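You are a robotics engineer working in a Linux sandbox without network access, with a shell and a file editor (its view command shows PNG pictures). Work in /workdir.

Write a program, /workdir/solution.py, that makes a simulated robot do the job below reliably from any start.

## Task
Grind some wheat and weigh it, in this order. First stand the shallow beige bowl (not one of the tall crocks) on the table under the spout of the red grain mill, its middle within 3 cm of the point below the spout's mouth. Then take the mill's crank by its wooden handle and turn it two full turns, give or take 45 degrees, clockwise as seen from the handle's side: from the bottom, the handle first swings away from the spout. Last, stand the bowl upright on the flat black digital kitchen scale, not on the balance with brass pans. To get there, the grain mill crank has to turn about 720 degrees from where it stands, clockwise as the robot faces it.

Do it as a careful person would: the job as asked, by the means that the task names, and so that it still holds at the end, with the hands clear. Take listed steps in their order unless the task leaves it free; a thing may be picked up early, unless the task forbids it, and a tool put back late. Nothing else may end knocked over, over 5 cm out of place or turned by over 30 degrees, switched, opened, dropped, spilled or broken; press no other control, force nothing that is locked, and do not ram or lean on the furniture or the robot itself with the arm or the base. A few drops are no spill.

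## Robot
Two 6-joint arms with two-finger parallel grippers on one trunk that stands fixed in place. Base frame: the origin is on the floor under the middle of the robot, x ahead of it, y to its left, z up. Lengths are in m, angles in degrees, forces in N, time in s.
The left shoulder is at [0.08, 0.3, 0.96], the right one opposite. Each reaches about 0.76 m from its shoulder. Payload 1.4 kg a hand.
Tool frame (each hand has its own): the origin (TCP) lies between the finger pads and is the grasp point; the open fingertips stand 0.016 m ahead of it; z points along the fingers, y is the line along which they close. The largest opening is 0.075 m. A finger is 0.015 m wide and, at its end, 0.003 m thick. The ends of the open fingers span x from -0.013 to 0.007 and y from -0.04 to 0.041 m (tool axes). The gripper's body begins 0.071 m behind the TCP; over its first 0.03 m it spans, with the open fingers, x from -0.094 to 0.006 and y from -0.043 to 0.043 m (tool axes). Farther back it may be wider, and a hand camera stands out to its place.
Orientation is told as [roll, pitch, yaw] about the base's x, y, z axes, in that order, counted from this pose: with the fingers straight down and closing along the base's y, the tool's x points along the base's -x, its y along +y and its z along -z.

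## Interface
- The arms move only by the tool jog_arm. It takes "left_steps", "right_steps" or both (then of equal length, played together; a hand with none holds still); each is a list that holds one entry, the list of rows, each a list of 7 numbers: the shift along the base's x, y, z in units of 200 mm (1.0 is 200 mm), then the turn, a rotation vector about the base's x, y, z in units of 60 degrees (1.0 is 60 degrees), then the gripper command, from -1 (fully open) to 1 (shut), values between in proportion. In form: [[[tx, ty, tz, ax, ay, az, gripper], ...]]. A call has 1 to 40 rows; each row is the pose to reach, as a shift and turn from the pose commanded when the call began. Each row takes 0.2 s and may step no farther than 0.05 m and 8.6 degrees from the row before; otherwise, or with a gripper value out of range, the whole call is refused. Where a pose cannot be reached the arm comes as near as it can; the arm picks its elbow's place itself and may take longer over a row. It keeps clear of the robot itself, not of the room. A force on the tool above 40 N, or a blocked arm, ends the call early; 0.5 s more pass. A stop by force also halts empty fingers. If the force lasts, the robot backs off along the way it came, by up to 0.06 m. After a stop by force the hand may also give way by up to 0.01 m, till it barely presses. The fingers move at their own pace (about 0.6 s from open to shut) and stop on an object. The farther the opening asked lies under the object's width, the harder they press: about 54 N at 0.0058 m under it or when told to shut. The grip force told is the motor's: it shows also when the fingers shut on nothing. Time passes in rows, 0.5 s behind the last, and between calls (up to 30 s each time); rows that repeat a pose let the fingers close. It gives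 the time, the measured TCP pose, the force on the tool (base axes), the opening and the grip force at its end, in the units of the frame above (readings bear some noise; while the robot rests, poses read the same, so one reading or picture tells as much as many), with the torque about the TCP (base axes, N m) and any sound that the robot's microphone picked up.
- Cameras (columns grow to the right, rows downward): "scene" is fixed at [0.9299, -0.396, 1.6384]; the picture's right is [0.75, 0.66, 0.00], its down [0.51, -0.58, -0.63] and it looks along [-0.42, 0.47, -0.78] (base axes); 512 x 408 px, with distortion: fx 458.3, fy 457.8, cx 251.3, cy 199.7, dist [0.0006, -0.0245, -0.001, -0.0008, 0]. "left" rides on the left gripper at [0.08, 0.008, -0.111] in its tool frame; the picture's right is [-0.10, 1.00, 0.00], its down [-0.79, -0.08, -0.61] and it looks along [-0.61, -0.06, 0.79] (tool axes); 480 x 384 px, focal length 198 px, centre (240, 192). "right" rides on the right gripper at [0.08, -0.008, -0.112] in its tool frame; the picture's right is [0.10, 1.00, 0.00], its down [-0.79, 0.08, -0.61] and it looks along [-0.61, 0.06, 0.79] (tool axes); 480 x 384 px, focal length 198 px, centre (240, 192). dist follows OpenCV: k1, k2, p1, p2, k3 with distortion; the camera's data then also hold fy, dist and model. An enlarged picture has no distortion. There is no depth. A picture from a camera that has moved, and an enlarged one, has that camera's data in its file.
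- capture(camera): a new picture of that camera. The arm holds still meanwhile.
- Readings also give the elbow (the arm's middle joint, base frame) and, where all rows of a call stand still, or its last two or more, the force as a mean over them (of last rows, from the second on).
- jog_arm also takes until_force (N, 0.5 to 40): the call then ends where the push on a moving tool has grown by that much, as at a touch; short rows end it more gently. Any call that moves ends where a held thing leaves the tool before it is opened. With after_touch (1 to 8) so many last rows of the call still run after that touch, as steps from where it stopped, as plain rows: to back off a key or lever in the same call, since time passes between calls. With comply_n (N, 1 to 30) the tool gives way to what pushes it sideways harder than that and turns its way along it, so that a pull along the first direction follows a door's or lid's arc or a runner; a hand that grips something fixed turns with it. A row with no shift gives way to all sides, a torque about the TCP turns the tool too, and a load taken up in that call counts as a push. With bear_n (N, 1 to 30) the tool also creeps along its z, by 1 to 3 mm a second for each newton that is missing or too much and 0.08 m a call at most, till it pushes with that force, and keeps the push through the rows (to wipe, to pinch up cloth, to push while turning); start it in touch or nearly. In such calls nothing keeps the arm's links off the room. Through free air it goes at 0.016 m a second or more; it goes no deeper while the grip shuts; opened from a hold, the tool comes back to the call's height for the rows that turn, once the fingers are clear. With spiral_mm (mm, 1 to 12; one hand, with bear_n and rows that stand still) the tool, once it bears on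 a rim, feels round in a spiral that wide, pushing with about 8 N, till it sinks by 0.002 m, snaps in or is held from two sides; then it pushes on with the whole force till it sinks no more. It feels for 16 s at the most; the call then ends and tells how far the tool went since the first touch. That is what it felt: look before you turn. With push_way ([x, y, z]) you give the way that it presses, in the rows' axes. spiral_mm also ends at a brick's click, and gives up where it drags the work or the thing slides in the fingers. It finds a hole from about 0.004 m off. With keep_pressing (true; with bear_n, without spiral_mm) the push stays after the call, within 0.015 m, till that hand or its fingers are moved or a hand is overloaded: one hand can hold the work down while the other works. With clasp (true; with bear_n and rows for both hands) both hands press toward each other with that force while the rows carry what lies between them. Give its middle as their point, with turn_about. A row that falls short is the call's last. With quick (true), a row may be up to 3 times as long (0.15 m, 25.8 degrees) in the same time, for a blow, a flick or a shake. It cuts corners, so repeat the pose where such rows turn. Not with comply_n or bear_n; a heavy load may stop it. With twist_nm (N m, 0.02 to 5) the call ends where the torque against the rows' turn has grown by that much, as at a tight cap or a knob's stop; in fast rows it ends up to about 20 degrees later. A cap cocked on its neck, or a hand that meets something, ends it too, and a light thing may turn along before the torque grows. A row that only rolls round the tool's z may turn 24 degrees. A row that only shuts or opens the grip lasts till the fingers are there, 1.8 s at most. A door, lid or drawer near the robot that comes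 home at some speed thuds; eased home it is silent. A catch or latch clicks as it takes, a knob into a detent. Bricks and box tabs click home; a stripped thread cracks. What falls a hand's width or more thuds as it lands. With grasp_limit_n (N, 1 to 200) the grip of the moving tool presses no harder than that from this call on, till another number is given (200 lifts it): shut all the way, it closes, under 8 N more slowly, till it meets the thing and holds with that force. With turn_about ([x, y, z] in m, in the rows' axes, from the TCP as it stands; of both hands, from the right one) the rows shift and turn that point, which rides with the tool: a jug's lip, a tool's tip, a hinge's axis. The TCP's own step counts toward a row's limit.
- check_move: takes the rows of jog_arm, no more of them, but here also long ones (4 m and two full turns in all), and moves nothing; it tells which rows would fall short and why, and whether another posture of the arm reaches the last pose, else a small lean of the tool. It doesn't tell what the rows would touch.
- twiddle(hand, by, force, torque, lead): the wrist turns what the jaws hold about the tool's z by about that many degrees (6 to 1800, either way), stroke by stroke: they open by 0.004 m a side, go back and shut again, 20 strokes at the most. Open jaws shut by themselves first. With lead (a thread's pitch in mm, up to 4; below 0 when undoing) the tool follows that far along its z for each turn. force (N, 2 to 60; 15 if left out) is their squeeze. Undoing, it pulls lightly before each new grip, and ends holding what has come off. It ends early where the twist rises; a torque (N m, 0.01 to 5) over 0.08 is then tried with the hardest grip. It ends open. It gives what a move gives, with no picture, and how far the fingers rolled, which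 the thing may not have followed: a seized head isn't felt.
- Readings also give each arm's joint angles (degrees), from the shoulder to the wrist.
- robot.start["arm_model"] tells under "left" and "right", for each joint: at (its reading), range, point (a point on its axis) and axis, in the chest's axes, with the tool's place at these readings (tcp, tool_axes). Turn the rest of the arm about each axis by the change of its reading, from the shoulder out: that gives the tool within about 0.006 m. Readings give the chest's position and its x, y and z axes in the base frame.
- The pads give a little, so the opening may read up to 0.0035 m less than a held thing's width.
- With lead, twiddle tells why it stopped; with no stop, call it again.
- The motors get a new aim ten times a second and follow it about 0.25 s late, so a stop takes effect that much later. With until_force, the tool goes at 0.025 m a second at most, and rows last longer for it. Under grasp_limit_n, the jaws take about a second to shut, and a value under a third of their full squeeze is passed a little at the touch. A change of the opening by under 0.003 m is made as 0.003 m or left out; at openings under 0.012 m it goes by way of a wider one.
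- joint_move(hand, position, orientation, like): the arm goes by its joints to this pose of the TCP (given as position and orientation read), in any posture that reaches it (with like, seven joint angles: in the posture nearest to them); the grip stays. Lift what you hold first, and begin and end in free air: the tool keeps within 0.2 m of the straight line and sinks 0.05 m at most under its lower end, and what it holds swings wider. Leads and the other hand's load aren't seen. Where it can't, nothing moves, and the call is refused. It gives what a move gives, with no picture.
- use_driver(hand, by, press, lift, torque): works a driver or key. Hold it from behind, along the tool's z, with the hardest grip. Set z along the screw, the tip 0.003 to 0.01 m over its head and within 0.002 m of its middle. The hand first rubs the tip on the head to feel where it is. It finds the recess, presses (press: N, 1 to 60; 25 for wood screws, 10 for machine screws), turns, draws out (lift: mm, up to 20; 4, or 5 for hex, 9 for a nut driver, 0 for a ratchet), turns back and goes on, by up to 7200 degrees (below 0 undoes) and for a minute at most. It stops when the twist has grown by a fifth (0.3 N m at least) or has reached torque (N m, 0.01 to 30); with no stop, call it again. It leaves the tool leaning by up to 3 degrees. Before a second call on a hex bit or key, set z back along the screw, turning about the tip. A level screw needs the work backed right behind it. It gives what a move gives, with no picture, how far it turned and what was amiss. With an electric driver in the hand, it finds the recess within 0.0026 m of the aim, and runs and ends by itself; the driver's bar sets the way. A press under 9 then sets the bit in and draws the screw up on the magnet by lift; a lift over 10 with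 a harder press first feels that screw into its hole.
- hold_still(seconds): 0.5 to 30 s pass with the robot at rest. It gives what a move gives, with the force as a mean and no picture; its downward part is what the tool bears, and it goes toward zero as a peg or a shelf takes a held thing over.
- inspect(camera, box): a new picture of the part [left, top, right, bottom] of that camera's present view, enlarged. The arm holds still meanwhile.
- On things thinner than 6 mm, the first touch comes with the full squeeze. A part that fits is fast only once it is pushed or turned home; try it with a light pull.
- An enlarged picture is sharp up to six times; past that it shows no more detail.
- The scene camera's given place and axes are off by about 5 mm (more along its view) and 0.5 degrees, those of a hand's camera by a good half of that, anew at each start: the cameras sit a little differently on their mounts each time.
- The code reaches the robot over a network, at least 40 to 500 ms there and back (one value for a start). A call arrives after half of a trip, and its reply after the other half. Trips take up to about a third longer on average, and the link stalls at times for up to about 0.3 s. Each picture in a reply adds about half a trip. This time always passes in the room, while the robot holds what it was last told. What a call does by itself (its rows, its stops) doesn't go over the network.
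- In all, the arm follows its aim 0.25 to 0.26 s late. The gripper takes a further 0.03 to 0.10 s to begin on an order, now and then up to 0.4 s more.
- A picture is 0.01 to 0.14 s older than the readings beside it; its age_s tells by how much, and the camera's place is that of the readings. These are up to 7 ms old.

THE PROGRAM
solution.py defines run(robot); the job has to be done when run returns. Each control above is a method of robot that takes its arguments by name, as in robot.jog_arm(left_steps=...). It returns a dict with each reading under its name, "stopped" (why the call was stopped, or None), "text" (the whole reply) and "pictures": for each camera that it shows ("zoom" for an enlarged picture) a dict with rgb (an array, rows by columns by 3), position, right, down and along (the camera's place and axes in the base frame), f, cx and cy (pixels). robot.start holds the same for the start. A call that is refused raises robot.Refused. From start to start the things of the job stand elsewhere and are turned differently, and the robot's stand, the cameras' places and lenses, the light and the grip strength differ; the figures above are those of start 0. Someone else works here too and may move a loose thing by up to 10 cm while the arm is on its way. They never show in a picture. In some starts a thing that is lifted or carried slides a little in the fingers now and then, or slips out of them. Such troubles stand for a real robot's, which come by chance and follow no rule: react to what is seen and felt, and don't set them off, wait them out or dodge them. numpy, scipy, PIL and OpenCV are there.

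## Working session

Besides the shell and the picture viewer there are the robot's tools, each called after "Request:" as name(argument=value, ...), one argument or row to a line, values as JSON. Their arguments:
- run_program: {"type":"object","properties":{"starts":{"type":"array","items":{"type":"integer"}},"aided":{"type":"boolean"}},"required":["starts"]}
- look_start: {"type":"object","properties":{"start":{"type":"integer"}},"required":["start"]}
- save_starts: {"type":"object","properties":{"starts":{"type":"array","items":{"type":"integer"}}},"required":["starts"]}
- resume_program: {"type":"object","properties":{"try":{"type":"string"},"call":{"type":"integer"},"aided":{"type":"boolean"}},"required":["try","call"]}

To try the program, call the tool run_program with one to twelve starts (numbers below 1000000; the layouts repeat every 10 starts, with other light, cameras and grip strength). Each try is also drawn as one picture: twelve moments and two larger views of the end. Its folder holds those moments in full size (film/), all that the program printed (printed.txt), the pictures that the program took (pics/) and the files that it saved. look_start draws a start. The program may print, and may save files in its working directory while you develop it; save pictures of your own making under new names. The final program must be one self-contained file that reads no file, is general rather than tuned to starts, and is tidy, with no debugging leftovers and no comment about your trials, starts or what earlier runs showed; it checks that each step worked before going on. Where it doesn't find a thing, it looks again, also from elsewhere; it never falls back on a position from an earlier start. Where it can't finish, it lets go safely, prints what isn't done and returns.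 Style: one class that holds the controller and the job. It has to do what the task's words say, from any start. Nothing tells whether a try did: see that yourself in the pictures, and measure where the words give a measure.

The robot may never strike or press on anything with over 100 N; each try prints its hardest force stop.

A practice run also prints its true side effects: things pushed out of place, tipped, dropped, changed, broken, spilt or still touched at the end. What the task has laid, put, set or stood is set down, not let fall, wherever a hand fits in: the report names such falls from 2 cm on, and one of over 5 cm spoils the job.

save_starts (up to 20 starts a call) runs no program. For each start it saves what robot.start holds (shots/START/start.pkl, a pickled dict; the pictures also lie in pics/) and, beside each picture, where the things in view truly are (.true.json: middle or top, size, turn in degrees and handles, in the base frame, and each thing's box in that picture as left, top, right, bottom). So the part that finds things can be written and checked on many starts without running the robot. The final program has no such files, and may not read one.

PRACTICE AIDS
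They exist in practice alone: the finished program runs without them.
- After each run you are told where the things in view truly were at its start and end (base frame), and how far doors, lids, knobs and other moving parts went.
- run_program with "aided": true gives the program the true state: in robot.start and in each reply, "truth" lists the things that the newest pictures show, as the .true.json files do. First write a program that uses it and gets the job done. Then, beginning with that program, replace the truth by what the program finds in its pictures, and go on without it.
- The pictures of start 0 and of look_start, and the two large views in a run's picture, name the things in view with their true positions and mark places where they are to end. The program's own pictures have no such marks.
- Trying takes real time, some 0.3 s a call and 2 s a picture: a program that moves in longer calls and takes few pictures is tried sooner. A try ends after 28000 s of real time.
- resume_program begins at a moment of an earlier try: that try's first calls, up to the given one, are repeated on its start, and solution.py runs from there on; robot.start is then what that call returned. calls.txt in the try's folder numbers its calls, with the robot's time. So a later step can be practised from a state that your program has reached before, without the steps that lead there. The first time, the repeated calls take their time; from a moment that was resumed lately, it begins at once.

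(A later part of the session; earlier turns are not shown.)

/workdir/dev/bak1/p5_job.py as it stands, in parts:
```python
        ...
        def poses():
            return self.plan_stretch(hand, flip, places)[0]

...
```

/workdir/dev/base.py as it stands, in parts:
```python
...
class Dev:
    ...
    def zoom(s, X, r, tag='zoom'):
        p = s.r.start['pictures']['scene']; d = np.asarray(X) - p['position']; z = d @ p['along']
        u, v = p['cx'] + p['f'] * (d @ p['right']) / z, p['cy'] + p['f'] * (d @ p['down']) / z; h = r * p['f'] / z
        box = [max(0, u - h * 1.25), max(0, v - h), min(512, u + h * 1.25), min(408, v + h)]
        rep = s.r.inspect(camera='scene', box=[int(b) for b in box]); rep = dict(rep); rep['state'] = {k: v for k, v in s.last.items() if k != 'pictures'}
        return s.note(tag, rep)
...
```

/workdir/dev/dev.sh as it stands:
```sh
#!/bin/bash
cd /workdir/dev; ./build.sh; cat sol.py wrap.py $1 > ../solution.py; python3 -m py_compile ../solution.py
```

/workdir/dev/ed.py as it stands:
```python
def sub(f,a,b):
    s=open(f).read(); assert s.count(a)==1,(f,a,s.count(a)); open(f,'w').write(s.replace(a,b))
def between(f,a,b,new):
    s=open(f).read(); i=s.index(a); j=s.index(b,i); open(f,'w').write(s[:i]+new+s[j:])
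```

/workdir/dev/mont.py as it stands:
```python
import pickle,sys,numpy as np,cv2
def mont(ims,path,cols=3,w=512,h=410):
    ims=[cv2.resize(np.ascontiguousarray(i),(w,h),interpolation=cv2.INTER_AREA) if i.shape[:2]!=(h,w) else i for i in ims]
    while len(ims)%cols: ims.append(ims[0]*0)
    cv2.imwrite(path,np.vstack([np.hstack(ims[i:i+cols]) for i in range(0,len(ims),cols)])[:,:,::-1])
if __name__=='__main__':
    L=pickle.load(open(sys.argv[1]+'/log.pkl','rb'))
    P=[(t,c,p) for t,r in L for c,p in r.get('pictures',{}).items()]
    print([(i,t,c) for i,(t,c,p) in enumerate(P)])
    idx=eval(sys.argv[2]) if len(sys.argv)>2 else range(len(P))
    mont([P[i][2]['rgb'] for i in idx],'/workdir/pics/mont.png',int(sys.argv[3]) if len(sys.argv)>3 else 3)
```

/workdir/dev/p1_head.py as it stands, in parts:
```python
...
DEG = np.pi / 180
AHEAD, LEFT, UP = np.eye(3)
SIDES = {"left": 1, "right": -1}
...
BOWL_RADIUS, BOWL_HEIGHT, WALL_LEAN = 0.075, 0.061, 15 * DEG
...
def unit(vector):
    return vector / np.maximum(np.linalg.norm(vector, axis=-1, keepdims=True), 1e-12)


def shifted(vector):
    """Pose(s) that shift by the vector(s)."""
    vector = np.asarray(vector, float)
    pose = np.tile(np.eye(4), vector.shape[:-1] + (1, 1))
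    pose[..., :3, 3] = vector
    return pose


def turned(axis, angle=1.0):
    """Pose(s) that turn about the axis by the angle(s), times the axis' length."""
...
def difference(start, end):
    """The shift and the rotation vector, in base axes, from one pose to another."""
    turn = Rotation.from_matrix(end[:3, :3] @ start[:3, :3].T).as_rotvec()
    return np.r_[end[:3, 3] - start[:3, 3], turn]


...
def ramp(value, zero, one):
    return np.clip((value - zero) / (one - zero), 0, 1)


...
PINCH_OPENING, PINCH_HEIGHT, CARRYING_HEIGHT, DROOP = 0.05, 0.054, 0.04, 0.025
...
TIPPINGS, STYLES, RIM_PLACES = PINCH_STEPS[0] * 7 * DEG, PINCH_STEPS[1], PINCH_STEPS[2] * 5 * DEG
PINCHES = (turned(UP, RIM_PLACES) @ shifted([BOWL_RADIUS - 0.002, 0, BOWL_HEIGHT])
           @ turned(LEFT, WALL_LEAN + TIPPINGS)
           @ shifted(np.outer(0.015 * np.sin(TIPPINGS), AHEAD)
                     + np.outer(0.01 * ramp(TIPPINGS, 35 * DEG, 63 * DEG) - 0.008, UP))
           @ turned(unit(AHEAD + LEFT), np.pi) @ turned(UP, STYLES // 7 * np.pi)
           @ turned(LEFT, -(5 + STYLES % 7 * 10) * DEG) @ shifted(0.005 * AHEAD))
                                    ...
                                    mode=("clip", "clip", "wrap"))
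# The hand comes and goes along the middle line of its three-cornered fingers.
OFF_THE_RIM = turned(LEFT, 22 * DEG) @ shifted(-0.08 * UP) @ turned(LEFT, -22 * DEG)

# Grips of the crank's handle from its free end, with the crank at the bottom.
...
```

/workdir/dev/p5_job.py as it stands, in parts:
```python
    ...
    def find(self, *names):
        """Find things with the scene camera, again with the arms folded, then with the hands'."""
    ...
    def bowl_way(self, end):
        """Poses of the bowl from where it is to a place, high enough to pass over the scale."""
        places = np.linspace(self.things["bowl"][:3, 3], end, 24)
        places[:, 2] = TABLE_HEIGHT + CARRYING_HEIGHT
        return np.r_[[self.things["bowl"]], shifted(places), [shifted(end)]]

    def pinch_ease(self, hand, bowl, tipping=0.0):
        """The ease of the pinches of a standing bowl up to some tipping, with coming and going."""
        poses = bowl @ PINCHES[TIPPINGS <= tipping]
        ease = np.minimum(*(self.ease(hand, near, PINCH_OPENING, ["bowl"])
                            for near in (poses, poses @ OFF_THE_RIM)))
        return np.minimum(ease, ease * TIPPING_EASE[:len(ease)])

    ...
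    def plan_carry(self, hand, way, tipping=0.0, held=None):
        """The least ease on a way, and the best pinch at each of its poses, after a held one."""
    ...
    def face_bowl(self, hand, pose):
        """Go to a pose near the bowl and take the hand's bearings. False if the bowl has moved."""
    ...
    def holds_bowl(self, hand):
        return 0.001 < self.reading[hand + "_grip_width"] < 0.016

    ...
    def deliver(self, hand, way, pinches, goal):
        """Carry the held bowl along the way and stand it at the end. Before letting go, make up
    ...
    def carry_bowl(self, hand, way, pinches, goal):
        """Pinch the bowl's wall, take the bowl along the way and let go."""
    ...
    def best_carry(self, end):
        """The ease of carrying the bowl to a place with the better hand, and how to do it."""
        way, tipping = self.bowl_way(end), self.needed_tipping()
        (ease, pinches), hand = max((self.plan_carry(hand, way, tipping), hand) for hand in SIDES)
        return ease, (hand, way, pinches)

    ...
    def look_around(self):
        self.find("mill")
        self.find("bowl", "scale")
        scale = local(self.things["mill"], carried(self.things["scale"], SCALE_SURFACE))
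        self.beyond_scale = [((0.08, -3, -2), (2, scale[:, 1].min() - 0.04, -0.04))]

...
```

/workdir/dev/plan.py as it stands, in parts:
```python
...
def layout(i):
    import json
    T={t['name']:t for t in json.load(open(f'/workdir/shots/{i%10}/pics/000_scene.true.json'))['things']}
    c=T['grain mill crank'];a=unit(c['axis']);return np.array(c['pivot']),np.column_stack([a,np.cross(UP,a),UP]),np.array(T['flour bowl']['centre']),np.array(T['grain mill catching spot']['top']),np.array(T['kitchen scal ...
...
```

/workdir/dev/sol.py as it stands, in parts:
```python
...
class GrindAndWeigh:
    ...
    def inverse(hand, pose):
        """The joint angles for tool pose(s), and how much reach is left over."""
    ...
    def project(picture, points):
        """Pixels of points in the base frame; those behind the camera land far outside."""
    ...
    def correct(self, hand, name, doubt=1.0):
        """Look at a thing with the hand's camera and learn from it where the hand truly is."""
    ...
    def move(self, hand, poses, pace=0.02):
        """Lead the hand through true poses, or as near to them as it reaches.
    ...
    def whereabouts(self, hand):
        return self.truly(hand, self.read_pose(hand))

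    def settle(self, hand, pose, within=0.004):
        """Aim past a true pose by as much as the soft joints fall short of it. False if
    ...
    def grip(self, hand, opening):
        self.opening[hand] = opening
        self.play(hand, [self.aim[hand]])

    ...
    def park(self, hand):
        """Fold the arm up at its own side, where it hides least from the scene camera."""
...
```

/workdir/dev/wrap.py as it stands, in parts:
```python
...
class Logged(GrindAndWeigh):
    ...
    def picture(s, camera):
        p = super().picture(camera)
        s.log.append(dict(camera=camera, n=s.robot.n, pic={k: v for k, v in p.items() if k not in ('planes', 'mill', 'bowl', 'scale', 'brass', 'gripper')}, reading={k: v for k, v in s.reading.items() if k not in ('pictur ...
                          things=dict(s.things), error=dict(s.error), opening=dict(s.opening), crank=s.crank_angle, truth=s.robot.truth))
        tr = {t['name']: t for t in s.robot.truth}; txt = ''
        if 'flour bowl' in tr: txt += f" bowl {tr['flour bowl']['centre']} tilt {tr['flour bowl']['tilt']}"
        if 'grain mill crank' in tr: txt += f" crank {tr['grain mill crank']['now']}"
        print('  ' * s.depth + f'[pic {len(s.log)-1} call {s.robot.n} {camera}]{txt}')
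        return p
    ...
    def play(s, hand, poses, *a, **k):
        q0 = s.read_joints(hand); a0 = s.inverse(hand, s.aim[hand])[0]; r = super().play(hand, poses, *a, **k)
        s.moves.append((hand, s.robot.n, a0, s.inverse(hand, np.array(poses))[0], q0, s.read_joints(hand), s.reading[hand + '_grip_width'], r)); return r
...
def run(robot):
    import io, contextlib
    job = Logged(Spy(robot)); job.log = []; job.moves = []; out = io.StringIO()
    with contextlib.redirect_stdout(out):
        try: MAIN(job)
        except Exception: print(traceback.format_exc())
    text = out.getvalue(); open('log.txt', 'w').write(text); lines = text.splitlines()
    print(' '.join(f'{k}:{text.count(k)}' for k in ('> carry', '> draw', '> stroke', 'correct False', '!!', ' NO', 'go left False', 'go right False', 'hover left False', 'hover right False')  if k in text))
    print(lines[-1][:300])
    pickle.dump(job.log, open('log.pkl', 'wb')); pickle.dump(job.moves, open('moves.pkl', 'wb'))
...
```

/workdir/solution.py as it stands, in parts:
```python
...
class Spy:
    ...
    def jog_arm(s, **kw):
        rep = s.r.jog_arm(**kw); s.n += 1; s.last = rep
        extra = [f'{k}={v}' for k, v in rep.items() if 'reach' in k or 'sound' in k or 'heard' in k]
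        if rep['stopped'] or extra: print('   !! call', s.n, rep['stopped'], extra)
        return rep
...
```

View /workdir/runs/018_start104/pics/026_zoom.png

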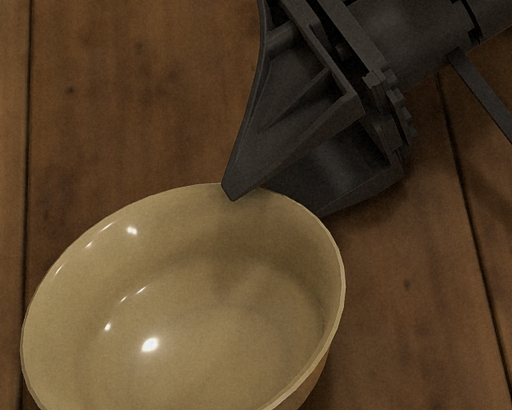

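```bash
cd /workdir/runs; for d in */; do s=${d##*start}; s=${s%/}; if [ $((s%10)) = 4 ] && [ -f $d/log.txt ]; then echo "== $d"; grep -E 'plan_carry right|pinch |correct|PEEK|carry_bowl' $d/log.txt | cut -c1-200 | head -14; fi; done
```

```text
== 011_start4/
  plan_carry right ease -1.00 style 6 places 25..24 (call 3, t 0.0)
    correct True shift [ 3.7 11.3 -1.3] turn [-2.8 -0.4 -5.2] crank 0.0 (call 13, t 37.1)
    correct True shift [ 4.1  6.9 -2.4] turn [-2.7 -0.4 -5.2] crank 0.0 (call 18, t 41.7)
    pinch right True P[ 0.825 -0.316  0.861] off[ -3  -1 -11   0   2   0] F[6 0 0] w0.0036 f55.4 (call 23, t 47.2)
  plan_carry right ease 0.85 style 4 places 29..34 (call 34, t 80.9)
  > carry_bowl right 4
    correct True shift [ 0.8 -1.  -2. ] turn [-2.5  1.8 -6.1] crank 0.0 (call 41, t 100.9)
    pinch right True P[ 0.686 -0.231  0.894] off[ 1 -1  7  0 -1  0] F[0 0 1] w0.0073 f55.1 (call 46, t 107.0)
    correct True shift [ 9.5  7.9 -8.6] turn [-2.6 -1.  -1.1] crank 0.9 (call 70, t 166.5)
    correct True shift [  6.1   2.4 -15. ] turn [ 2.6 -0.1 -0.5] crank 191.8 (call 81, t 184.7)
    correct True shift [10.9  3.  -5.6] turn [-1.4 -1.2 -1.8] crank 192.2 (call 86, t 199.2)
    correct True shift [  2.6   3.4 -14.4] turn [3.  1.6 0.8] crank 358.1 (call 96, t 215.9)
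    correct True shift [10.1  6.8 -7.5] turn [-2.6 -1.  -1. ] crank 359.0 (call 100, t 229.2)
    correct True shift [  5.8   2.3 -15.3] turn [ 2.7 -0.1 -0.6] crank 551.9 (call 111, t 248.3)
== 013_start24/
  plan_carry right ease 0.03 tip [63. 49. 35. 21.] style 4 places 155..170 (call 3, t 0.0)
  plan_carry right ease 0.06 tip [63. 49. 28. 14.] style 9 places 190..210 (call 3, t 0.0)
  > carry_bowl right
    correct True shift [-1.3  3.9 -6.4] turn [ 0.8 -0.2 -5.7] crank 0.0 (call 13, t 40.5)
      correct True shift [-0.7  0.6 -6.8] turn [ 0.6 -0.7 -5.7] crank 0.0 (call 18, t 45.1)
PEEK before [0.904, -0.306, 0.871] tilt 0 P[ 0.829 -0.316  0.894] off[ 0 -2  8  0 -1  0] F[-16  -1   3] w0.0502 f0.0 call 20
PEEK shut [0.895, -0.306, 0.903] tilt 55 P[ 0.827 -0.316  0.876] off[ -3  -2 -10   0   2   0] F[-4  0  0] w0.0036 f55.5 call 22
    pinch right True P[ 0.827 -0.316  0.876] off[ -3  -2 -10   0   2   0] F[-4  0  0] w0.0036 f55.5 (call 22, t 48.1)
PEEK held [0.896, -0.304, 0.922] tilt 56 P[ 0.829 -0.315  0.896] off[ -7  -1 -49  -1   9   0] F[-12   0  -1] w0.0036 f54.6 call 26
PEEK held [0.793, -0.239, 0.888] tilt 23 P[ 0.72  -0.258  0.899] off[-18  -3 -33  -1   6   1] F[-16  -2  -3] w0.0036 f55.1 call 30
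PEEK held [0.661, -0.175, 0.875] tilt 6 P[ 0.604 -0.206  0.917] off[-10  -5 -17  -1   4   0] F[8 2 0] w0.0036 f54.3 call 35
  plan_carry right ease 0.94 tip [0. 0. 0. 0.] style 11 places 260..260 (call 44, t 91.1)
  > carry_bowl right
    correct True shift [ 1.6  1.3 -2.7] turn [ 1.   1.7 -5.3] crank 0.0 (call 50, t 109.0)
== 014_start34/
  plan_carry right ease 0.05 tip [63. 49. 35. 21.] style 10 places 195..230 (call 3, t 0.0)
  plan_carry right ease 0.08 tip [63. 49. 28. 14.] style 0 places 185..205 (call 3, t 0.0)
  > carry_bowl right
    correct True shift [ 7.5  5.7 -2.6] turn [-2.7 -0.1 -4.9] crank 0.0 (call 13, t 42.4)
      correct True shift [ 5.3  4.  -2.8] turn [-2.8  0.3 -5. ] crank 0.0 (call 19, t 48.8)
    pinch right True P[ 0.82  -0.325  0.865] off[ -5   0 -21   1   4   0] F[-5  0  2] w0.0036 f55.0 (call 21, t 52.2)
  plan_carry right ease 0.96 tip [0. 0. 0. 0.] style 12 places 205..215 (call 39, t 98.1)
  > carry_bowl right
    correct True shift [-4.9 -3.9 -2.3] turn [ 0.6 -0.1 -6.7] crank 0.0 (call 45, t 121.3)
    pinch right True P[ 0.605 -0.198  0.893] off[ 2  2  7  0 -1  0] F[2 2 4] w0.0061 f54.9 (call 50, t 128.8)
  correct True shift [  4.1   4.9 -10. ] turn [-3.1 -0.4 -1.3] crank 0.7 (call 73, t 192.0)
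    correct True shift [ -0.3   5.7 -12.9] turn [ 1.6  0.1 -0.9] crank 190.9 (call 84, t 212.5)
  correct True shift [ 6.   2.9 -9.2] turn [-1.8 -0.4 -2. ] crank 190.3 (call 89, t 228.2)
    correct True shift [ -2.    2.  -12.2] turn [2.6 2.  0.5] crank 358.1 (call 101, t 248.5)
== 015_start54/
  plan_carry right ease 0.17 tip [56. 42. 28. 14.] style 10 places 195..230 (call 3, t 0.0)
  plan_carry right ease 0.21 tip [56. 42. 28. 14.] style 8 places 180..200 (call 3, t 0.0)
  > carry_bowl right
  plan_carry right ease 0.51 tip [21. 14.  0.  0.] style 12 places 230..225 (call 17, t 63.2)
  > carry_bowl right
    correct True shift [-14.1   6.2  -8. ] turn [ 3.3  0.1 -4.9] crank 0.0 (call 23, t 83.2)
      correct True shift [-16.1   5.   -9.9] turn [ 3.6  0.  -5. ] crank 0.0 (call 29, t 89.7)
PEEK before [0.822, -0.304, 0.871] tilt 0 P[ 0.781 -0.36   0.9  ] off[ 0 -3  7  0 -1  0] F[-13   0   1] w0.05 f0.0 call 31
PEEK shut [0.822, -0.303, 0.882] tilt 18 P[ 0.778 -0.36   0.891] off[-3 -3 -2  0  1  0] F[-10   2   1] w0.0065 f55.4 call 33
    pinch right True P[ 0.778 -0.36   0.891] off[-3 -3 -2  0  1  0] F[-10   2   1] w0.0065 f55.4 (call 33, t 93.0)
PEEK held [0.825, -0.302, 0.907] tilt 18 P[ 0.782 -0.358  0.919] off[-12  -3 -44  -1   7   0] F[ 9 -2 -3] w0.0065 f55.3 call 37
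  plan_carry right ease 0.64 tip [7. 7. 0. 0.] style 12 places 230..225 (call 45, t 122.9)
  > carry_bowl right
    correct True shift [-15.2   5.9  -7.7] turn [ 3.7  0.  -4.7] crank 0.0 (call 51, t 142.6)
== 018_start104/
  plan_carry right ease 0.03 tip [63. 49. 28. 14.] style 11 places 200..225 (call 3, t 0.0)
  plan_carry right ease 0.04 tip [63. 49. 28. 14.] style 10 places 195..210 (call 3, t 0.0)
  > carry_bowl right mill
    correct True shift [ 11.5  -0.7 -10.5] turn [ 1.1 -0.3 -6.1] crank 0.0 (call 13, t 44.3)
      correct True shift [ 12.3  -0.8 -10.6] turn [ 1.1 -0.3 -6.1] crank 0.0 (call 18, t 50.0)
PEEK before [0.904, -0.306, 0.871] tilt 0 P[ 0.825 -0.331  0.897] off[ 0  2  9  0 -1  0] F[-17   1   4] w0.0499 f0.0 call 20
    pinch right False P[ 0.825 -0.331  0.896] off[0 2 8 0 0 0] F[0 0 2] w0.0 f42.0 (call 21, t 53.8)
  plan_carry right ease -0.10 tip [63. 56. 35. 21.] style 10 places 195..225 (call 28, t 78.9)
  plan_carry right ease -0.10 tip [63. 63. 42. 21.] style 10 places 195..225 (call 28, t 78.9)
```

```bash
cd /workdir/dev; cat ../runs/018_start104/calls.txt | sed -n 17,22p; cat > r1.py <<'E'
import numpy as np
def run(robot):
    def peek(label, rep):
        r = robot.inspect(camera='scene', box=[40, 200, 240, 360])
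        tr = {t['name']: t for t in r.get('truth', [])}.get('flour bowl', {})
        print(label, tr.get('centre'), 'tilt', tr.get('tilt'), rep['right_position'], rep['right_orientation'], rep['right_grip_width'], rep['right_finger_force'], np.round(rep['right_contact_force']))
    for w in (0.04, 0.033, 0.026, 0.02, 0.014, 0.008, 0):
        rep = robot.jog_arm(right_steps=[[[0] * 6 + [1 - 2 * w / 0.075]]])
        peek(w, rep)
E
cp r1.py ../solution.py
```

```text
17 50.0 s jog_arm
18 50.3 s capture
19 52.1 s jog_arm
20 52.4 s inspect
21 53.8 s jog_arm
22 55.1 s jog_arm
```

Request:
resume_program(
  try="018_start104",
  call=20,
  aided=true,
)

```text
start 104: the program ran to its end; ended at 63 s after 14 calls; force stops 0; side effects: none; picture: runs/019_start104/film.png
truly, at the start (base frame, m): flour bowl middle [0.904, -0.306, 0.871], turned -161.0 degrees; grain mill catching spot top [0.704, -0.159, 0.84], turned -135.0 degrees; grain mill crank middle [0.66, 0.061, 0.952], turned to -0.0 degrees (shut 0.0, open 360.0); kitchen scale pan top [0.543, -0.337, 0.858], turned 45.0 degrees; kitchen scale middle [0.556, -0.349, 0.849], turned 45.0 degrees; kitchen scale tare button middle [0.655, -0.371, 0.859], slid to -0.0 (shut 0.0, open 0.002)
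truly, at the end (base frame, m): flour bowl middle [0.939, -0.303, 0.871], turned -163.0 degrees; grain mill catching spot top [0.704, -0.159, 0.84], turned -135.0 degrees; grain mill crank middle [0.66, 0.061, 0.952], turned to -0.0 degrees (shut 0.0, open 360.0); kitchen scale pan top [0.543, -0.337, 0.858], turned 45.0 degrees; kitchen scale middle [0.556, -0.349, 0.849], turned 45.0 degrees; coffee crock middle [1.107, -0.392, 0.9], turned -135.0 degrees; utensil drawer middle [0.596, -0.375, 0.712], slid to 0.0 (shut 0.0, open 0.319); flour crock middle [0.838, -0.646, 0.925], turned -135.0 degrees
truly, parts that move: grain mill crank turns from 0 (shut) to 360 (open) degrees: -0 at the start, -0 to -0 on the way, -0 at the end; kitchen scale tare button slides from 0 (shut) to 2 (open) mm: -0 at the start, -0 to -0 on the way, -0 at the end; utensil drawer slides from 0 (shut) to 319 (open) mm: 0 at the start, 0 to 0 on the way, 0 at the end
0.04 [0.904, -0.306, 0.871] tilt 0 [0.8252, -0.331, 0.8977] [82.6, -2.3, -115.2] 0.04 0.2 [-10.   0.   2.]
0.033 [0.904, -0.306, 0.871] tilt 0 [0.8256, -0.3308, 0.8995] [82.7, -2.1, -115.2] 0.033 0.1 [-8. -0.  2.]
0.026 [0.904, -0.306, 0.871] tilt 1 [0.8258, -0.331, 0.901] [83.0, -2.0, -115.2] 0.0268 4.7 [-4.  0.  2.]
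0.02 [0.908, -0.306, 0.877] tilt 9 [0.8258, -0.3308, 0.9002] [83.0, -2.1, -115.2] 0.0203 2.3 [-1. -0.  2.]
0.014 [0.938, -0.303, 0.872] tilt 1 [0.8257, -0.3299, 0.8982] [82.7, -2.5, -115.1] 0.0143 0.1 [2. 0. 0.]
0.008 [0.939, -0.303, 0.871] tilt 0 [0.8254, -0.3303, 0.8972] [82.7, -2.6, -115.1] 0.0086 0.0 [-3.  0.  0.]
0 [0.939, -0.303, 0.871] tilt 0 [0.8255, -0.3303, 0.8976] [82.7, -2.5, -115.1] 0.0 42.5 [ 2. -1. -0.]
```

```bash
cd /workdir/dev; python3 - <<'E'
import cv2,glob
from mont import mont
fs=sorted(glob.glob('../runs/019_start104/pics/*zoom.png'));print(fs)
mont([cv2.imread(f)[...,::-1].copy() for f in fs[-7:-1]],'../pics/mont.png',3,640,512)
E
sed -n '/def plan_stretch/,/def draw_bowl/p' bak1/*.py | head -70; grep -n STRETCH bak1/p1_head.py
```

```text
['../runs/019_start104/pics/027_zoom.png', '../runs/019_start104/pics/030_zoom.png', '../runs/019_start104/pics/032_zoom.png', '../runs/019_start104/pics/034_zoom.png', '../runs/019_start104/pics/036_zoom.png', '../runs/019_start104/pics/039_zoom.png', '../runs/019_start104/pics/041_zoom.png', '../runs/019_start104/pics/043_zoom.png']
    def plan_stretch(self, hand, flip, places):
        """The pinches of the near rim that reach a bowl at these places with least tipping, and their ease."""
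        inward = [0.06, 0.3 * SIDES[hand], 0] - places
        poses = (shifted(places) @ turned(UP, np.arctan2(inward[:, 1], inward[:, 0])))[:, None] @ STRETCHES[flip]
        slack = self.inverse(hand, self.as_read(hand, poses))[1]
        poses = poses[np.arange(len(places)), np.minimum(slack, 0.015).argmax(1)]
        return poses, self.ease(hand, poses @ shifted(-0.015 * UP), STRETCH_OPENING, ["bowl"])

    def plan_draw(self):
        """The hand, finger and places along which a far bowl can be drawn nearest to a shoulder."""
        start = self.things["bowl"][:3, 3]
        hand = "left" if start[1] > 0 else "right"
        shoulder = np.array([0.06, 0.3 * SIDES[hand], start[2]])
        options = []
        for way in carried(turned(UP, np.arange(-40, 41, 10) * DEG), unit(shoulder - start)[None]):
            places = start + np.arange(0, 0.2, 0.01)[:, None] * way
            distance = np.linalg.norm(places - shoulder, axis=1)
            gap = self.room(places[:, None] + BOWL_SURFACE[::6], ["bowl", "table"]).min(1)
            free = (gap > min(0.025, gap[0] - 0.003)) & self.on_table(places, 0.08) & (distance > 0.62)
            for flip in (0, 1):
                ease = self.plan_stretch(hand, flip, places)[1]
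                count = np.append(free & (ease > min(0.5, max(ease[0], 0) - 0.05)), False).argmin()
                if count > 2:
                    options.append((0.03 * ease[:count].mean() - distance[count - 1], flip, places[:count]))
        return (hand, *max(options, key=lambda option: option[0])[1:]) if options else None

    def draw_bowl(self, hand, flip, places):
197:STRETCHES = np.array([[turned(UP, askew * DEG) @ shifted([BOWL_RADIUS - 0.002, 0, BOWL_HEIGHT - 0.002])
201:STRETCH_OPENING = 0.05
```

View /workdir/pics/mont.png

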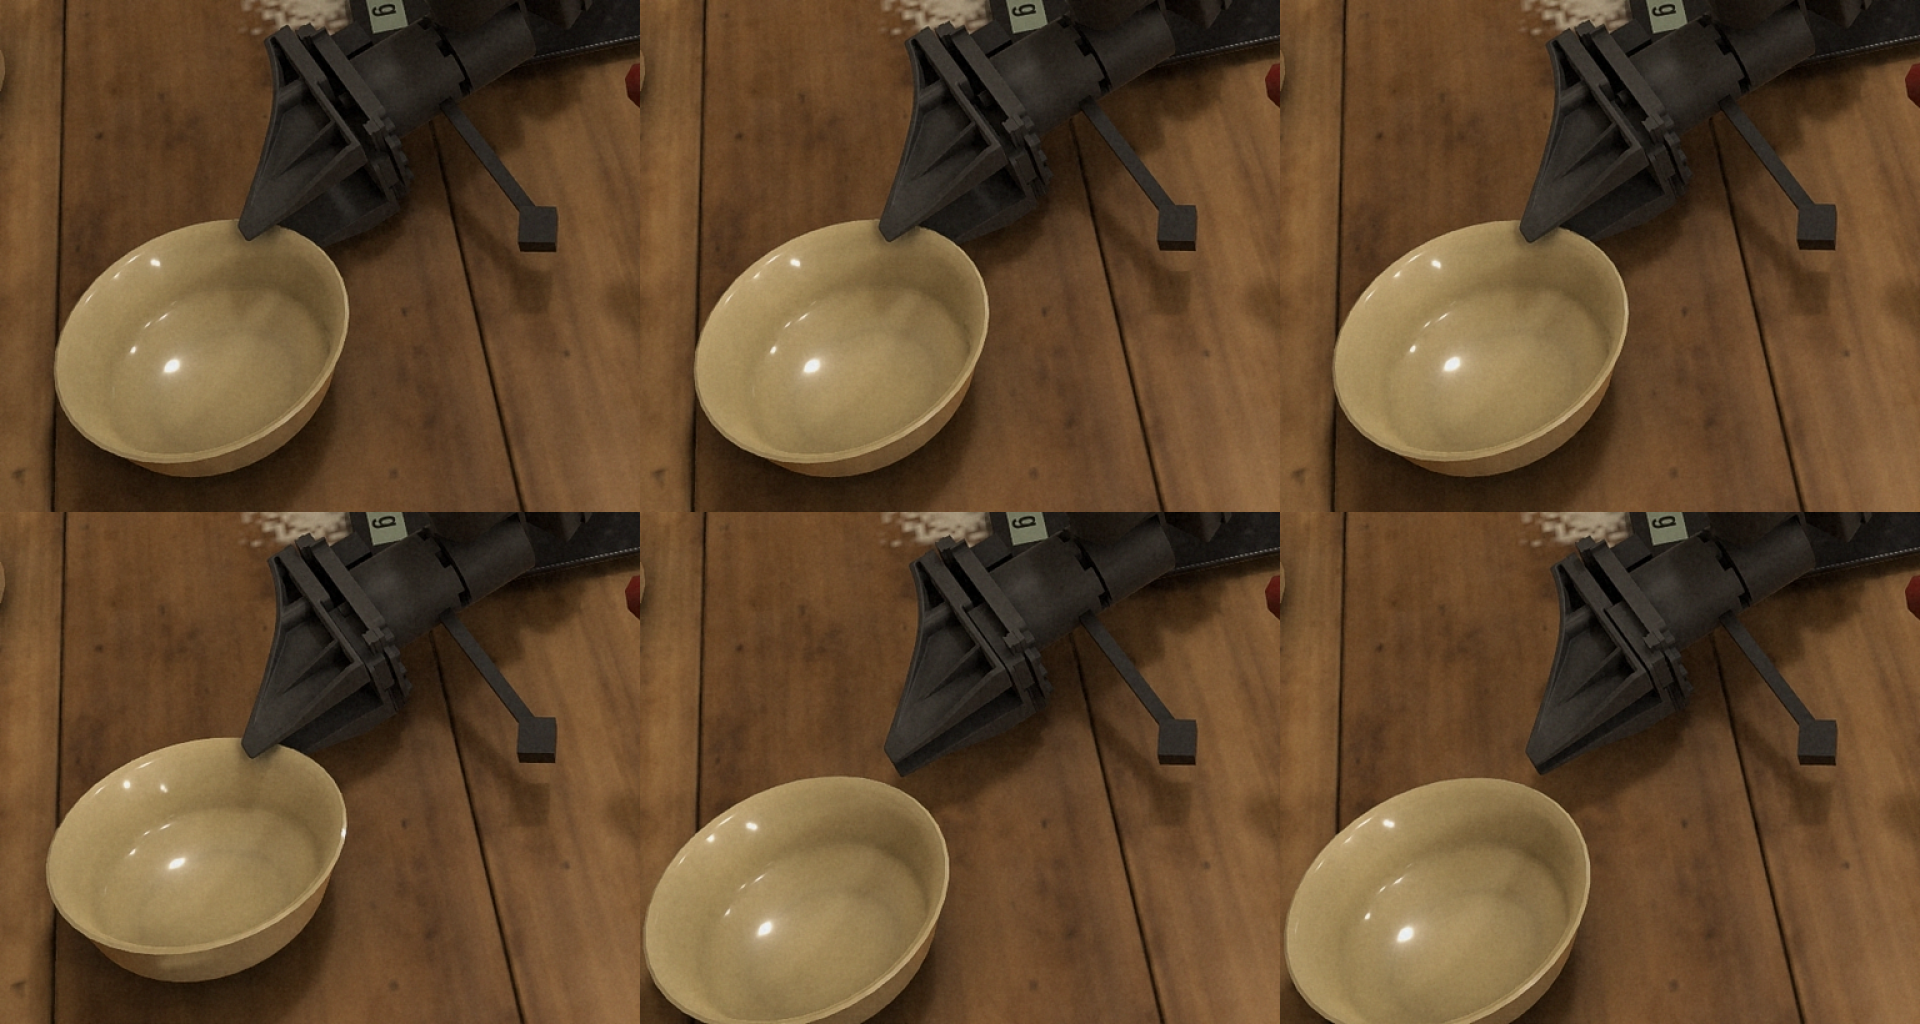

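```bash
cd /workdir/dev; cat > r1.py <<'E'
import numpy as np
def run(robot):
    def peek(label, rep):
        r = robot.inspect(camera='scene', box=[40, 200, 240, 360])
        tr = {t['name']: t for t in r.get('truth', [])}.get('flour bowl', {})
        print(label, tr.get('centre'), 'tilt', tr.get('tilt'), rep['right_position'], rep['right_orientation'], rep['right_grip_width'], rep['right_finger_force'], np.round(rep['right_contact_force']))
    for w, d in ((0.038, .006), (0.026, .006), (0.014, .006), (0.008, 0), (0, 0)):
        rep = robot.jog_arm(right_steps=[[[-0.2 * d / .2, 0, -d / .2, 0, 0, 0, 1 - 2 * w / 0.075]]])
        peek(w, rep)
E
cp r1.py ../solution.py
```

```text
(no output)
```

Request:
resume_program(
  try="018_start104",
  call=20,
  aided=true,
)

```text
start 104: the program ran to its end; ended at 61 s after 10 calls; force stops 1, the hardest at 40 N; side effects: flour bowl tipped; flour bowl is still touched; picture: runs/020_start104/film.png
truly, at the start (base frame, m): flour bowl middle [0.904, -0.306, 0.871], turned -161.0 degrees; grain mill catching spot top [0.704, -0.159, 0.84], turned -135.0 degrees; grain mill crank middle [0.66, 0.061, 0.952], turned to -0.0 degrees (shut 0.0, open 360.0); kitchen scale pan top [0.543, -0.337, 0.858], turned 45.0 degrees; kitchen scale middle [0.556, -0.349, 0.849], turned 45.0 degrees; kitchen scale tare button middle [0.655, -0.371, 0.859], slid to -0.0 (shut 0.0, open 0.002)
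truly, at the end (base frame, m): flour bowl middle [0.91, -0.303, 0.89], turned -156.0 degrees; grain mill catching spot top [0.704, -0.159, 0.84], turned -135.0 degrees; grain mill crank middle [0.66, 0.061, 0.952], turned to -0.0 degrees (shut 0.0, open 360.0); kitchen scale tare button middle [0.655, -0.371, 0.859], slid to -0.0 (shut 0.0, open 0.002); kitchen scale middle [0.556, -0.349, 0.849], turned 45.0 degrees; coffee crock middle [1.107, -0.392, 0.9], turned -135.0 degrees; flour crock middle [0.838, -0.646, 0.925], turned -135.0 degrees
truly, parts that move: grain mill crank turns from 0 (shut) to 360 (open) degrees: -0 at the start, -0 to -0 on the way, -0 at the end; kitchen scale tare button slides from 0 (shut) to 2 (open) mm: -0 at the start, -0 to -0 on the way, -0 at the end
0.038 [0.904, -0.306, 0.871] tilt 0 [0.8252, -0.3311, 0.8961] [82.6, -2.2, -115.2] 0.038 0.0 [-3.  0.  2.]
0.026 [0.904, -0.306, 0.872] tilt 2 [0.8253, -0.3314, 0.8997] [83.7, -1.6, -115.2] 0.027 5.1 [-3.  1.  3.]
0.014 [0.913, -0.307, 0.884] tilt 22 [0.8246, -0.3309, 0.8928] [84.0, -1.6, -115.1] 0.014 0.7 [-0.  1.  2.]
0.008 [0.912, -0.306, 0.888] tilt 33 [0.8229, -0.3314, 0.883] [82.6, -2.9, -115.0] 0.0073 21.9 [ 1. -1.  2.]
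0 [0.91, -0.303, 0.89] tilt 38 [0.8234, -0.3296, 0.884] [82.6, -3.3, -114.8] 0.0047 54.8 [ 4. -1.  1.]
```

```bash
cd /workdir/dev; cat ../runs/020_start104/calls.txt | tail -11; cat > r1.py <<'E'
import numpy as np
def run(robot):
    def peek(label, rep):
        r = robot.inspect(camera='scene', box=[40, 200, 240, 360])
        tr = {t['name']: t for t in r.get('truth', [])}.get('flour bowl', {})
        print(label, tr.get('centre'), 'tilt', tr.get('tilt'), rep['right_position'], rep['right_orientation'], rep['right_grip_width'], rep['right_finger_force'], np.round(rep['right_contact_force']), rep['stopped'], rep['right_joint angles'])
    for w, d, b in ((0.038, .006, 0), (0.026, .006, .005), (0.014, .006, .007), (0.008, 0, .002), (0, 0, 0)):
        rep = robot.jog_arm(right_steps=[[[-b / .2, 0, -d / .2, 0, 0, 0, 1 - 2 * w / 0.075]]])
        peek(w, rep)
E
cp r1.py ../solution.py
```

```text
20 52.4 s inspect
21 53.9 s jog_arm
22 54.1 s inspect
23 55.6 s jog_arm
24 55.9 s inspect
25 57.4 s jog_arm
26 57.6 s inspect
27 59.0 s jog_arm
28 59.2 s inspect
29 60.3 s jog_arm
30 60.5 s inspect
```

Request:
resume_program(
  try="018_start104",
  call=20,
  aided=true,
)

```text
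start 104: the program ran to its end; ended at 61 s after 10 calls; force stops 0; side effects: none; picture: runs/021_start104/film.png
truly, at the start (base frame, m): flour bowl middle [0.904, -0.306, 0.871], turned -161.0 degrees; grain mill catching spot top [0.704, -0.159, 0.84], turned -135.0 degrees; grain mill crank middle [0.66, 0.061, 0.952], turned to -0.0 degrees (shut 0.0, open 360.0); kitchen scale pan top [0.543, -0.337, 0.858], turned 45.0 degrees; kitchen scale middle [0.556, -0.349, 0.849], turned 45.0 degrees; kitchen scale tare button middle [0.655, -0.371, 0.859], slid to -0.0 (shut 0.0, open 0.002)
truly, at the end (base frame, m): flour bowl middle [0.933, -0.303, 0.871], turned -160.0 degrees; grain mill catching spot top [0.704, -0.159, 0.84], turned -135.0 degrees; grain mill crank middle [0.66, 0.061, 0.952], turned to -0.0 degrees (shut 0.0, open 360.0); kitchen scale tare button middle [0.655, -0.371, 0.859], slid to -0.0 (shut 0.0, open 0.002); kitchen scale middle [0.556, -0.349, 0.849], turned 45.0 degrees; coffee crock middle [1.107, -0.392, 0.9], turned -135.0 degrees; flour crock middle [0.838, -0.646, 0.925], turned -135.0 degrees
truly, parts that move: grain mill crank turns from 0 (shut) to 360 (open) degrees: -0 at the start, -0 to -0 on the way, -0 at the end; kitchen scale tare button slides from 0 (shut) to 2 (open) mm: -0 at the start, -0 to -0 on the way, -0 at the end
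0.038 [0.904, -0.306, 0.871] tilt 0 [0.8259, -0.3308, 0.8959] [82.8, -2.1, -115.2] 0.038 0.1 [-6.  0.  2.] None [0.0, 82.3, 0.0, 36.9, -21.2, 115.3, 91.3]
0.026 [0.903, -0.306, 0.875] tilt 6 [0.8232, -0.3315, 0.8981] [85.2, -0.8, -115.3] 0.0263 1.0 [ 9.  1. -1.] None [0.0, 81.8, 0.0, 39.9, -26.4, 115.2, 91.4]
0.014 [0.913, -0.306, 0.887] tilt 28 [0.8159, -0.3317, 0.8861] [84.5, -1.3, -115.3] 0.0143 0.8 [ 9. -1. -1.] None [0.0, 80.1, 0.0, 45.6, -29.6, 115.3, 91.4]
0.008 [0.933, -0.303, 0.871] tilt 0 [0.8141, -0.3317, 0.8857] [84.3, -1.1, -115.2] 0.0086 0.1 [ 9. -1. -2.] None [-0.1, 79.4, 0.0, 46.9, -30.0, 115.0, 91.6]
0 [0.933, -0.303, 0.871] tilt 0 [0.814, -0.3318, 0.8857] [84.3, -1.0, -115.2] 0.0 42.3 [ 9. -0. -0.] None [-0.1, 79.4, 0.0, 47.1, -30.2, 115.0, 91.7]
```

```bash
cd /workdir/dev; python3 - <<'E'
s=open('r1.py').read()
s=s.replace("((0.038, .006, 0), (0.026, .006, .005), (0.014, .006, .007), (0.008, 0, .002), (0, 0, 0))","((0.05, 0, -.005), (0.05, 0, -.004), (0.038, .006, 0), (0.026, .006, .003), (0.014, .006, .001), (0, 0, 0))")
open('r1.py','w').write(s)
E
cp r1.py ../solution.py
```

```text
(no output)
```

Request:
resume_program(
  try="018_start104",
  call=20,
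  aided=true,
)

```text
start 104: the program ran to its end; ended at 61 s after 12 calls; force stops 0; side effects: flour bowl tipped; flour bowl is still touched; picture: runs/022_start104/film.png
truly, at the start (base frame, m): flour bowl middle [0.904, -0.306, 0.871], turned -161.0 degrees; grain mill catching spot top [0.704, -0.159, 0.84], turned -135.0 degrees; grain mill crank middle [0.66, 0.061, 0.952], turned to -0.0 degrees (shut 0.0, open 360.0); kitchen scale pan top [0.543, -0.337, 0.858], turned 45.0 degrees; kitchen scale middle [0.556, -0.349, 0.849], turned 45.0 degrees; kitchen scale tare button middle [0.655, -0.371, 0.859], slid to -0.0 (shut 0.0, open 0.002)
truly, at the end (base frame, m): flour bowl middle [0.909, -0.307, 0.909], turned -167.0 degrees; grain mill catching spot top [0.704, -0.159, 0.84], turned -135.0 degrees; grain mill crank middle [0.66, 0.061, 0.952], turned to -0.0 degrees (shut 0.0, open 360.0); kitchen scale tare button middle [0.655, -0.371, 0.859], slid to -0.0 (shut 0.0, open 0.002); kitchen scale middle [0.556, -0.349, 0.849], turned 45.0 degrees; coffee crock middle [1.107, -0.392, 0.9], turned -135.0 degrees; flour crock middle [0.838, -0.646, 0.925], turned -135.0 degrees
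truly, parts that move: grain mill crank turns from 0 (shut) to 360 (open) degrees: -0 at the start, -0 to -0 on the way, -0 at the end; kitchen scale tare button slides from 0 (shut) to 2 (open) mm: -0 at the start, -0 to -0 on the way, -0 at the end
0.05 [0.904, -0.306, 0.871] tilt 0 [0.8302, -0.3309, 0.8974] [82.6, -2.2, -115.1] 0.0499 0.1 [-12.   0.   3.] None [0.0, 84.6, 0.0, 31.6, -18.0, 115.2, 91.2]
0.05 [0.904, -0.306, 0.871] tilt 0 [0.8329, -0.3312, 0.8953] [82.4, -2.4, -115.1] 0.0499 0.0 [-14.   1.   3.] None [0.0, 87.4, 0.0, 26.0, -14.9, 115.2, 91.2]
0.038 [0.904, -0.306, 0.871] tilt 0 [0.835, -0.3315, 0.8948] [82.9, -2.1, -115.2] 0.0382 0.4 [ 4. -1.  1.] None [0.0, 89.6, 0.0, 22.1, -13.9, 115.2, 91.3]
0.026 [0.914, -0.303, 0.88] tilt 14 [0.8339, -0.3315, 0.8931] [84.7, -1.3, -115.2] 0.0263 0.9 [10. -1. -2.] None [0.0, 89.4, 0.0, 24.8, -18.4, 115.2, 91.2]
0.014 [0.918, -0.302, 0.887] tilt 28 [0.832, -0.3312, 0.8872] [84.5, -1.3, -115.2] 0.014 0.6 [-10.  -0.   4.] None [0.0, 88.4, 0.0, 28.0, -20.3, 115.2, 91.3]
0 [0.909, -0.307, 0.909] tilt 52 [0.8317, -0.3325, 0.8843] [83.7, -1.7, -115.4] 0.0047 54.9 [-0.  0.  1.] None [-0.1, 88.3, 0.0, 27.8, -19.2, 115.3, 91.3]
```

```bash
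cd /workdir/dev; python3 - <<'E'
s=open('r1.py').read()
s=s.replace("((0.05, 0, -.005), (0.05, 0, -.004), (0.038, .006, 0), (0.026, .006, .003), (0.014, .006, .001), (0, 0, 0))","((0.05, 0, -.009), (0, 0, 0))")
open('r2.py','w').write(s)
E
cp r2.py ../solution.py
```

```text
(no output)
```

Request:
resume_program(
  try="018_start104",
  call=20,
  aided=true,
)

```text
start 104: the program ran to its end; ended at 55 s after 4 calls; force stops 0; side effects: flour bowl tipped; flour bowl is still touched; picture: runs/023_start104/film.png
truly, at the start (base frame, m): flour bowl middle [0.904, -0.306, 0.871], turned -161.0 degrees; grain mill catching spot top [0.704, -0.159, 0.84], turned -135.0 degrees; grain mill crank middle [0.66, 0.061, 0.952], turned to -0.0 degrees (shut 0.0, open 360.0); kitchen scale pan top [0.543, -0.337, 0.858], turned 45.0 degrees; kitchen scale middle [0.556, -0.349, 0.849], turned 45.0 degrees; kitchen scale tare button middle [0.655, -0.371, 0.859], slid to -0.0 (shut 0.0, open 0.002)
truly, at the end (base frame, m): flour bowl middle [0.895, -0.307, 0.91], turned -162.0 degrees; grain mill catching spot top [0.704, -0.159, 0.84], turned -135.0 degrees; grain mill crank middle [0.66, 0.061, 0.952], turned to -0.0 degrees (shut 0.0, open 360.0); kitchen scale tare button middle [0.655, -0.371, 0.859], slid to -0.0 (shut 0.0, open 0.002); kitchen scale middle [0.556, -0.349, 0.849], turned 45.0 degrees; coffee crock middle [1.107, -0.392, 0.9], turned -135.0 degrees; flour crock middle [0.838, -0.646, 0.925], turned -135.0 degrees
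truly, parts that move: grain mill crank turns from 0 (shut) to 360 (open) degrees: -0 at the start, -0 to -0 on the way, -0 at the end; kitchen scale tare button slides from 0 (shut) to 2 (open) mm: -0 at the start, -0 to -0 on the way, -0 at the end
0.05 [0.904, -0.306, 0.871] tilt 0 [0.8351, -0.3315, 0.912] [84.2, -1.5, -115.2] 0.0499 0.1 [-13.   0.   4.] None [-0.1, 86.9, 0.0, 25.2, -15.6, 115.1, 91.2]
0 [0.895, -0.307, 0.91] tilt 56 [0.8322, -0.3323, 0.8807] [80.3, -4.2, -114.7] 0.006 55.1 [-0.  1.  0.] None [-0.2, 88.8, 0.0, 24.0, -12.3, 114.9, 90.2]
```

```bash
cd /workdir/dev; export OMP_NUM_THREADS=1; grep -n 'OFF_THE_RIM' p?_*.py; python3 - <<'E'
from plan import layout
import numpy as np
np.set_printoptions(precision=3,suppress=True)
for i in range(10):
    piv,M,b,spot,pan=layout(i);print(i,piv,np.degrees(np.arctan2(M[1,0],M[0,0])).round(),'bowl',b,'spot',spot,'pan',pan, np.hypot(b[0]-.06,abs(b[1])-.3).round(3))
E
```

```text
p1_head.py:212:OFF_THE_RIM = turned(LEFT, 22 * DEG) @ shifted(-0.08 * UP) @ turned(LEFT, -22 * DEG)
p5_job.py:46:                            for near in (poses, poses @ OFF_THE_RIM)))
p5_job.py:111:        near = pose @ shifted(0.45 * OFF_THE_RIM[:3, 3])
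p5_job.py:169:        if self.face_bowl(hand, first @ OFF_THE_RIM):
p5_job.py:173:            self.move(hand, [self.whereabouts(hand) @ OFF_THE_RIM], pace=0.01)
0 [0.558 0.31  1.04 ] 0.0 bowl [0.735 0.114 0.871] spot [0.71  0.185 0.84 ] pan [ 0.676 -0.12   0.858] 0.7
1 [0.508 0.46  1.04 ] 0.0 bowl [0.669 0.251 0.871] spot [0.66  0.335 0.84 ] pan [0.615 0.03  0.858] 0.611
2 [0.358 0.11  1.04 ] 0.0 bowl [ 0.762 -0.084  0.871] spot [ 0.51  -0.015  0.84 ] pan [ 0.593 -0.32   0.858] 0.734
3 [0.684 0.107 1.04 ] -45.0 bowl [ 0.721 -0.156  0.871] spot [ 0.704 -0.088  0.84 ] pan [ 0.536 -0.273  0.858] 0.677
4 [0.684 0.037 1.04 ] -45.0 bowl [ 0.904 -0.306  0.871] spot [ 0.704 -0.159  0.84 ] pan [ 0.543 -0.337  0.858] 0.844
5 [ 0.543 -0.105  1.04 ] -45.0 bowl [ 0.728 -0.472  0.871] spot [ 0.562 -0.301  0.84 ] pan [ 0.406 -0.576  0.858] 0.69
6 [0.684 0.037 1.04 ] -45.0 bowl [ 0.764 -0.38   0.871] spot [ 0.704 -0.159  0.84 ] pan [ 0.522 -0.409  0.858] 0.709
7 [0.649 0.001 1.04 ] -45.0 bowl [ 0.754 -0.372  0.871] spot [ 0.668 -0.194  0.84 ] pan [ 0.434 -0.392  0.858] 0.698
8 [0.558 0.31  1.04 ] 0.0 bowl [0.767 0.143 0.871] spot [0.71  0.185 0.84 ] pan [ 0.648 -0.12   0.858] 0.724
9 [0.72  0.072 1.04 ] -45.0 bowl [ 0.823 -0.273  0.871] spot [ 0.739 -0.124  0.84 ] pan [ 0.489 -0.305  0.858] 0.763
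```

```bash
cd /workdir/dev; export OMP_NUM_THREADS=1; python3 - <<'E'
from ed import *
sub('p1_head.py','''# The hand comes and goes along the middle line of its three-cornered fingers.
OFF_THE_RIM = turned(LEFT, 22 * DEG) @ shifted(-0.08 * UP) @ turned(LEFT, -22 * DEG)
''','''

def off_the_rim(poses, part=1.0):
    """Poses on the way to and from pinches: back along the middle line of the three-cornered
    fingers, and higher up the flatter the hand lies."""
    back = turned(LEFT, 22 * DEG) @ shifted(-0.08 * part * UP) @ turned(LEFT, -22 * DEG)
    rise = 0.03 * part * ramp(abs(poses[..., 2, 1]), 0.5, 0.95)
    return shifted(np.multiply.outer(rise, UP)) @ poses @ back

''')
sub('p5_job.py','poses @ OFF_THE_RIM)))','off_the_rim(poses))))')
sub('p5_job.py','pose @ shifted(0.45 * OFF_THE_RIM[:3, 3])','off_the_rim(pose, 0.45)')
sub('p5_job.py','first @ OFF_THE_RIM','off_the_rim(first)')
sub('p5_job.py','self.whereabouts(hand) @ OFF_THE_RIM','off_the_rim(self.whereabouts(hand))')
E
cat > x5.py <<'E'
RESULT = []
def flat_trial(j, home, depth, up, press, lean):
    bowl = j.things['bowl']
    mask = np.isclose(TIPPINGS, 63 * DEG) & (STYLES % 7 == lean)
    eases = np.array([np.where(mask, j.pinch_ease(h, bowl, np.inf), -1) for h in SIDES])
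    slack = np.array([j.inverse(h, bowl @ PINCHES)[1] for h in SIDES])
    side, k = np.unravel_index((np.where(eases > 0.03, np.minimum(eases, 0.12) + slack, -1)).argmax(), eases.shape); hand = list(SIDES)[side]
    if eases[side, k] <= 0.03 or slack[side, k] < 0.022: return None
    frame = (bowl @ turned(UP, RIM_PLACES[k]) @ turned(LEFT, WALL_LEAN + TIPPINGS[k]))[:3, :3]
    outward, deeper = frame[:, 0], -frame[:, 2]
    pose = shifted(depth * 1e-3 * deeper - up * 1e-3 * outward) @ bowl @ PINCHES[k]
    if not j.face_bowl(hand, off_the_rim(pose)):
        j.park(hand); return None
    near = off_the_rim(pose, 0.45)
    j.move(hand, [near], pace=0.01); j.settle(hand, near); j.correct(hand, 'bowl', doubt=0.25)
    j.move(hand, [pose], pace=0.01); j.settle(hand, pose)
    miss = difference(pose, j.whereabouts(hand))[:3]
    t0 = truth(j, hand); stops = 0
    if press:
        for w in (0.038, 0.026, 0.014):
            j.opening[hand] = w
            stops += not j.play(hand, [shifted(press * 1e-3 / 3 * outward) @ j.aim[hand]])
    j.opening[hand] = 0; stops += not j.play(hand, [j.aim[hand]])
    t1 = truth(j, hand); w = j.reading[hand + '_grip_width']; kept = False
    if j.holds_bowl(hand):
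        way = j.bowl_way(home); e, pinches = j.plan_carry(hand, way, TIPPINGS[k], held=k)
        j.deliver(hand, way, pinches, None); kept = j.holds_bowl(hand)
    j.grip(hand, PINCH_OPENING); j.move(hand, [off_the_rim(j.whereabouts(hand))], pace=0.01)
    RESULT.append(f"d{depth} u{up} p{press} l{lean} {hand[0]} miss {miss@deeper*1e3:.0f},{-miss@outward*1e3:.0f} pushed {np.linalg.norm(t0[0]-j.t00)*1e3:.0f} -> w{w*1e3:.1f} tilt {t1[1]} moved {(t1[0]-t0[0])[:2]@unit(deeper[:2])*1e3:.0f} {'KEPT' if kept else 'lost'}" + ' STOP' * stops)
    print('RESULT', RESULT[-1]); return hand
def truth(j, hand):
    p = j.robot.start['pictures']['scene']; u = j.project(p, j.things['bowl'][:3, 3] + 0.03 * UP); d = 70
    u = np.clip(u, d, np.array(p['rgb'].shape[1::-1]) - d - 1)
    rep = j.robot.r.inspect(camera='scene', box=[int(u[0] - d), int(u[1] - d * .8), int(u[0] + d), int(u[1] + d * .8)]); j.robot.n += 1
    t = {t['name']: t for t in rep.get('truth', [])}.get('flour bowl', {'centre': [0, 0, 0], 'tilt': -1})
    return np.array(t['centre']), t['tilt']
def MAIN(j):
    j.look_around(); home = j.things['bowl'][:3, 3].copy()
    shoulder = np.array([0.06, 0.3 * np.sign(home[1]), home[2]]); home = shoulder + unit(home - shoulder) * 0.715
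    trials = [(d, u, p, 2 if (n + m) % 2 else 4) for n, d in enumerate((-4, 2, 12)) for m, (u, p) in enumerate(((0, 0), (0, 18), (8, 0), (8, 21)))]
    try:
        for trial in trials:
            for attempt in range(3):
                j.find('bowl'); j.t00 = truth(j, None)[0]
                if flat_trial(j, home, *trial): break
                e, carry = j.best_carry(home); j.carry_bowl(*carry, None)
    finally:
        print(' | '.join(RESULT))
E
sed -i 's/print(lines\[-1\]\[:300\])/print(lines[-1][:1500])/' wrap.py; ./dev.sh x5.py
```

```text
(no output)
```

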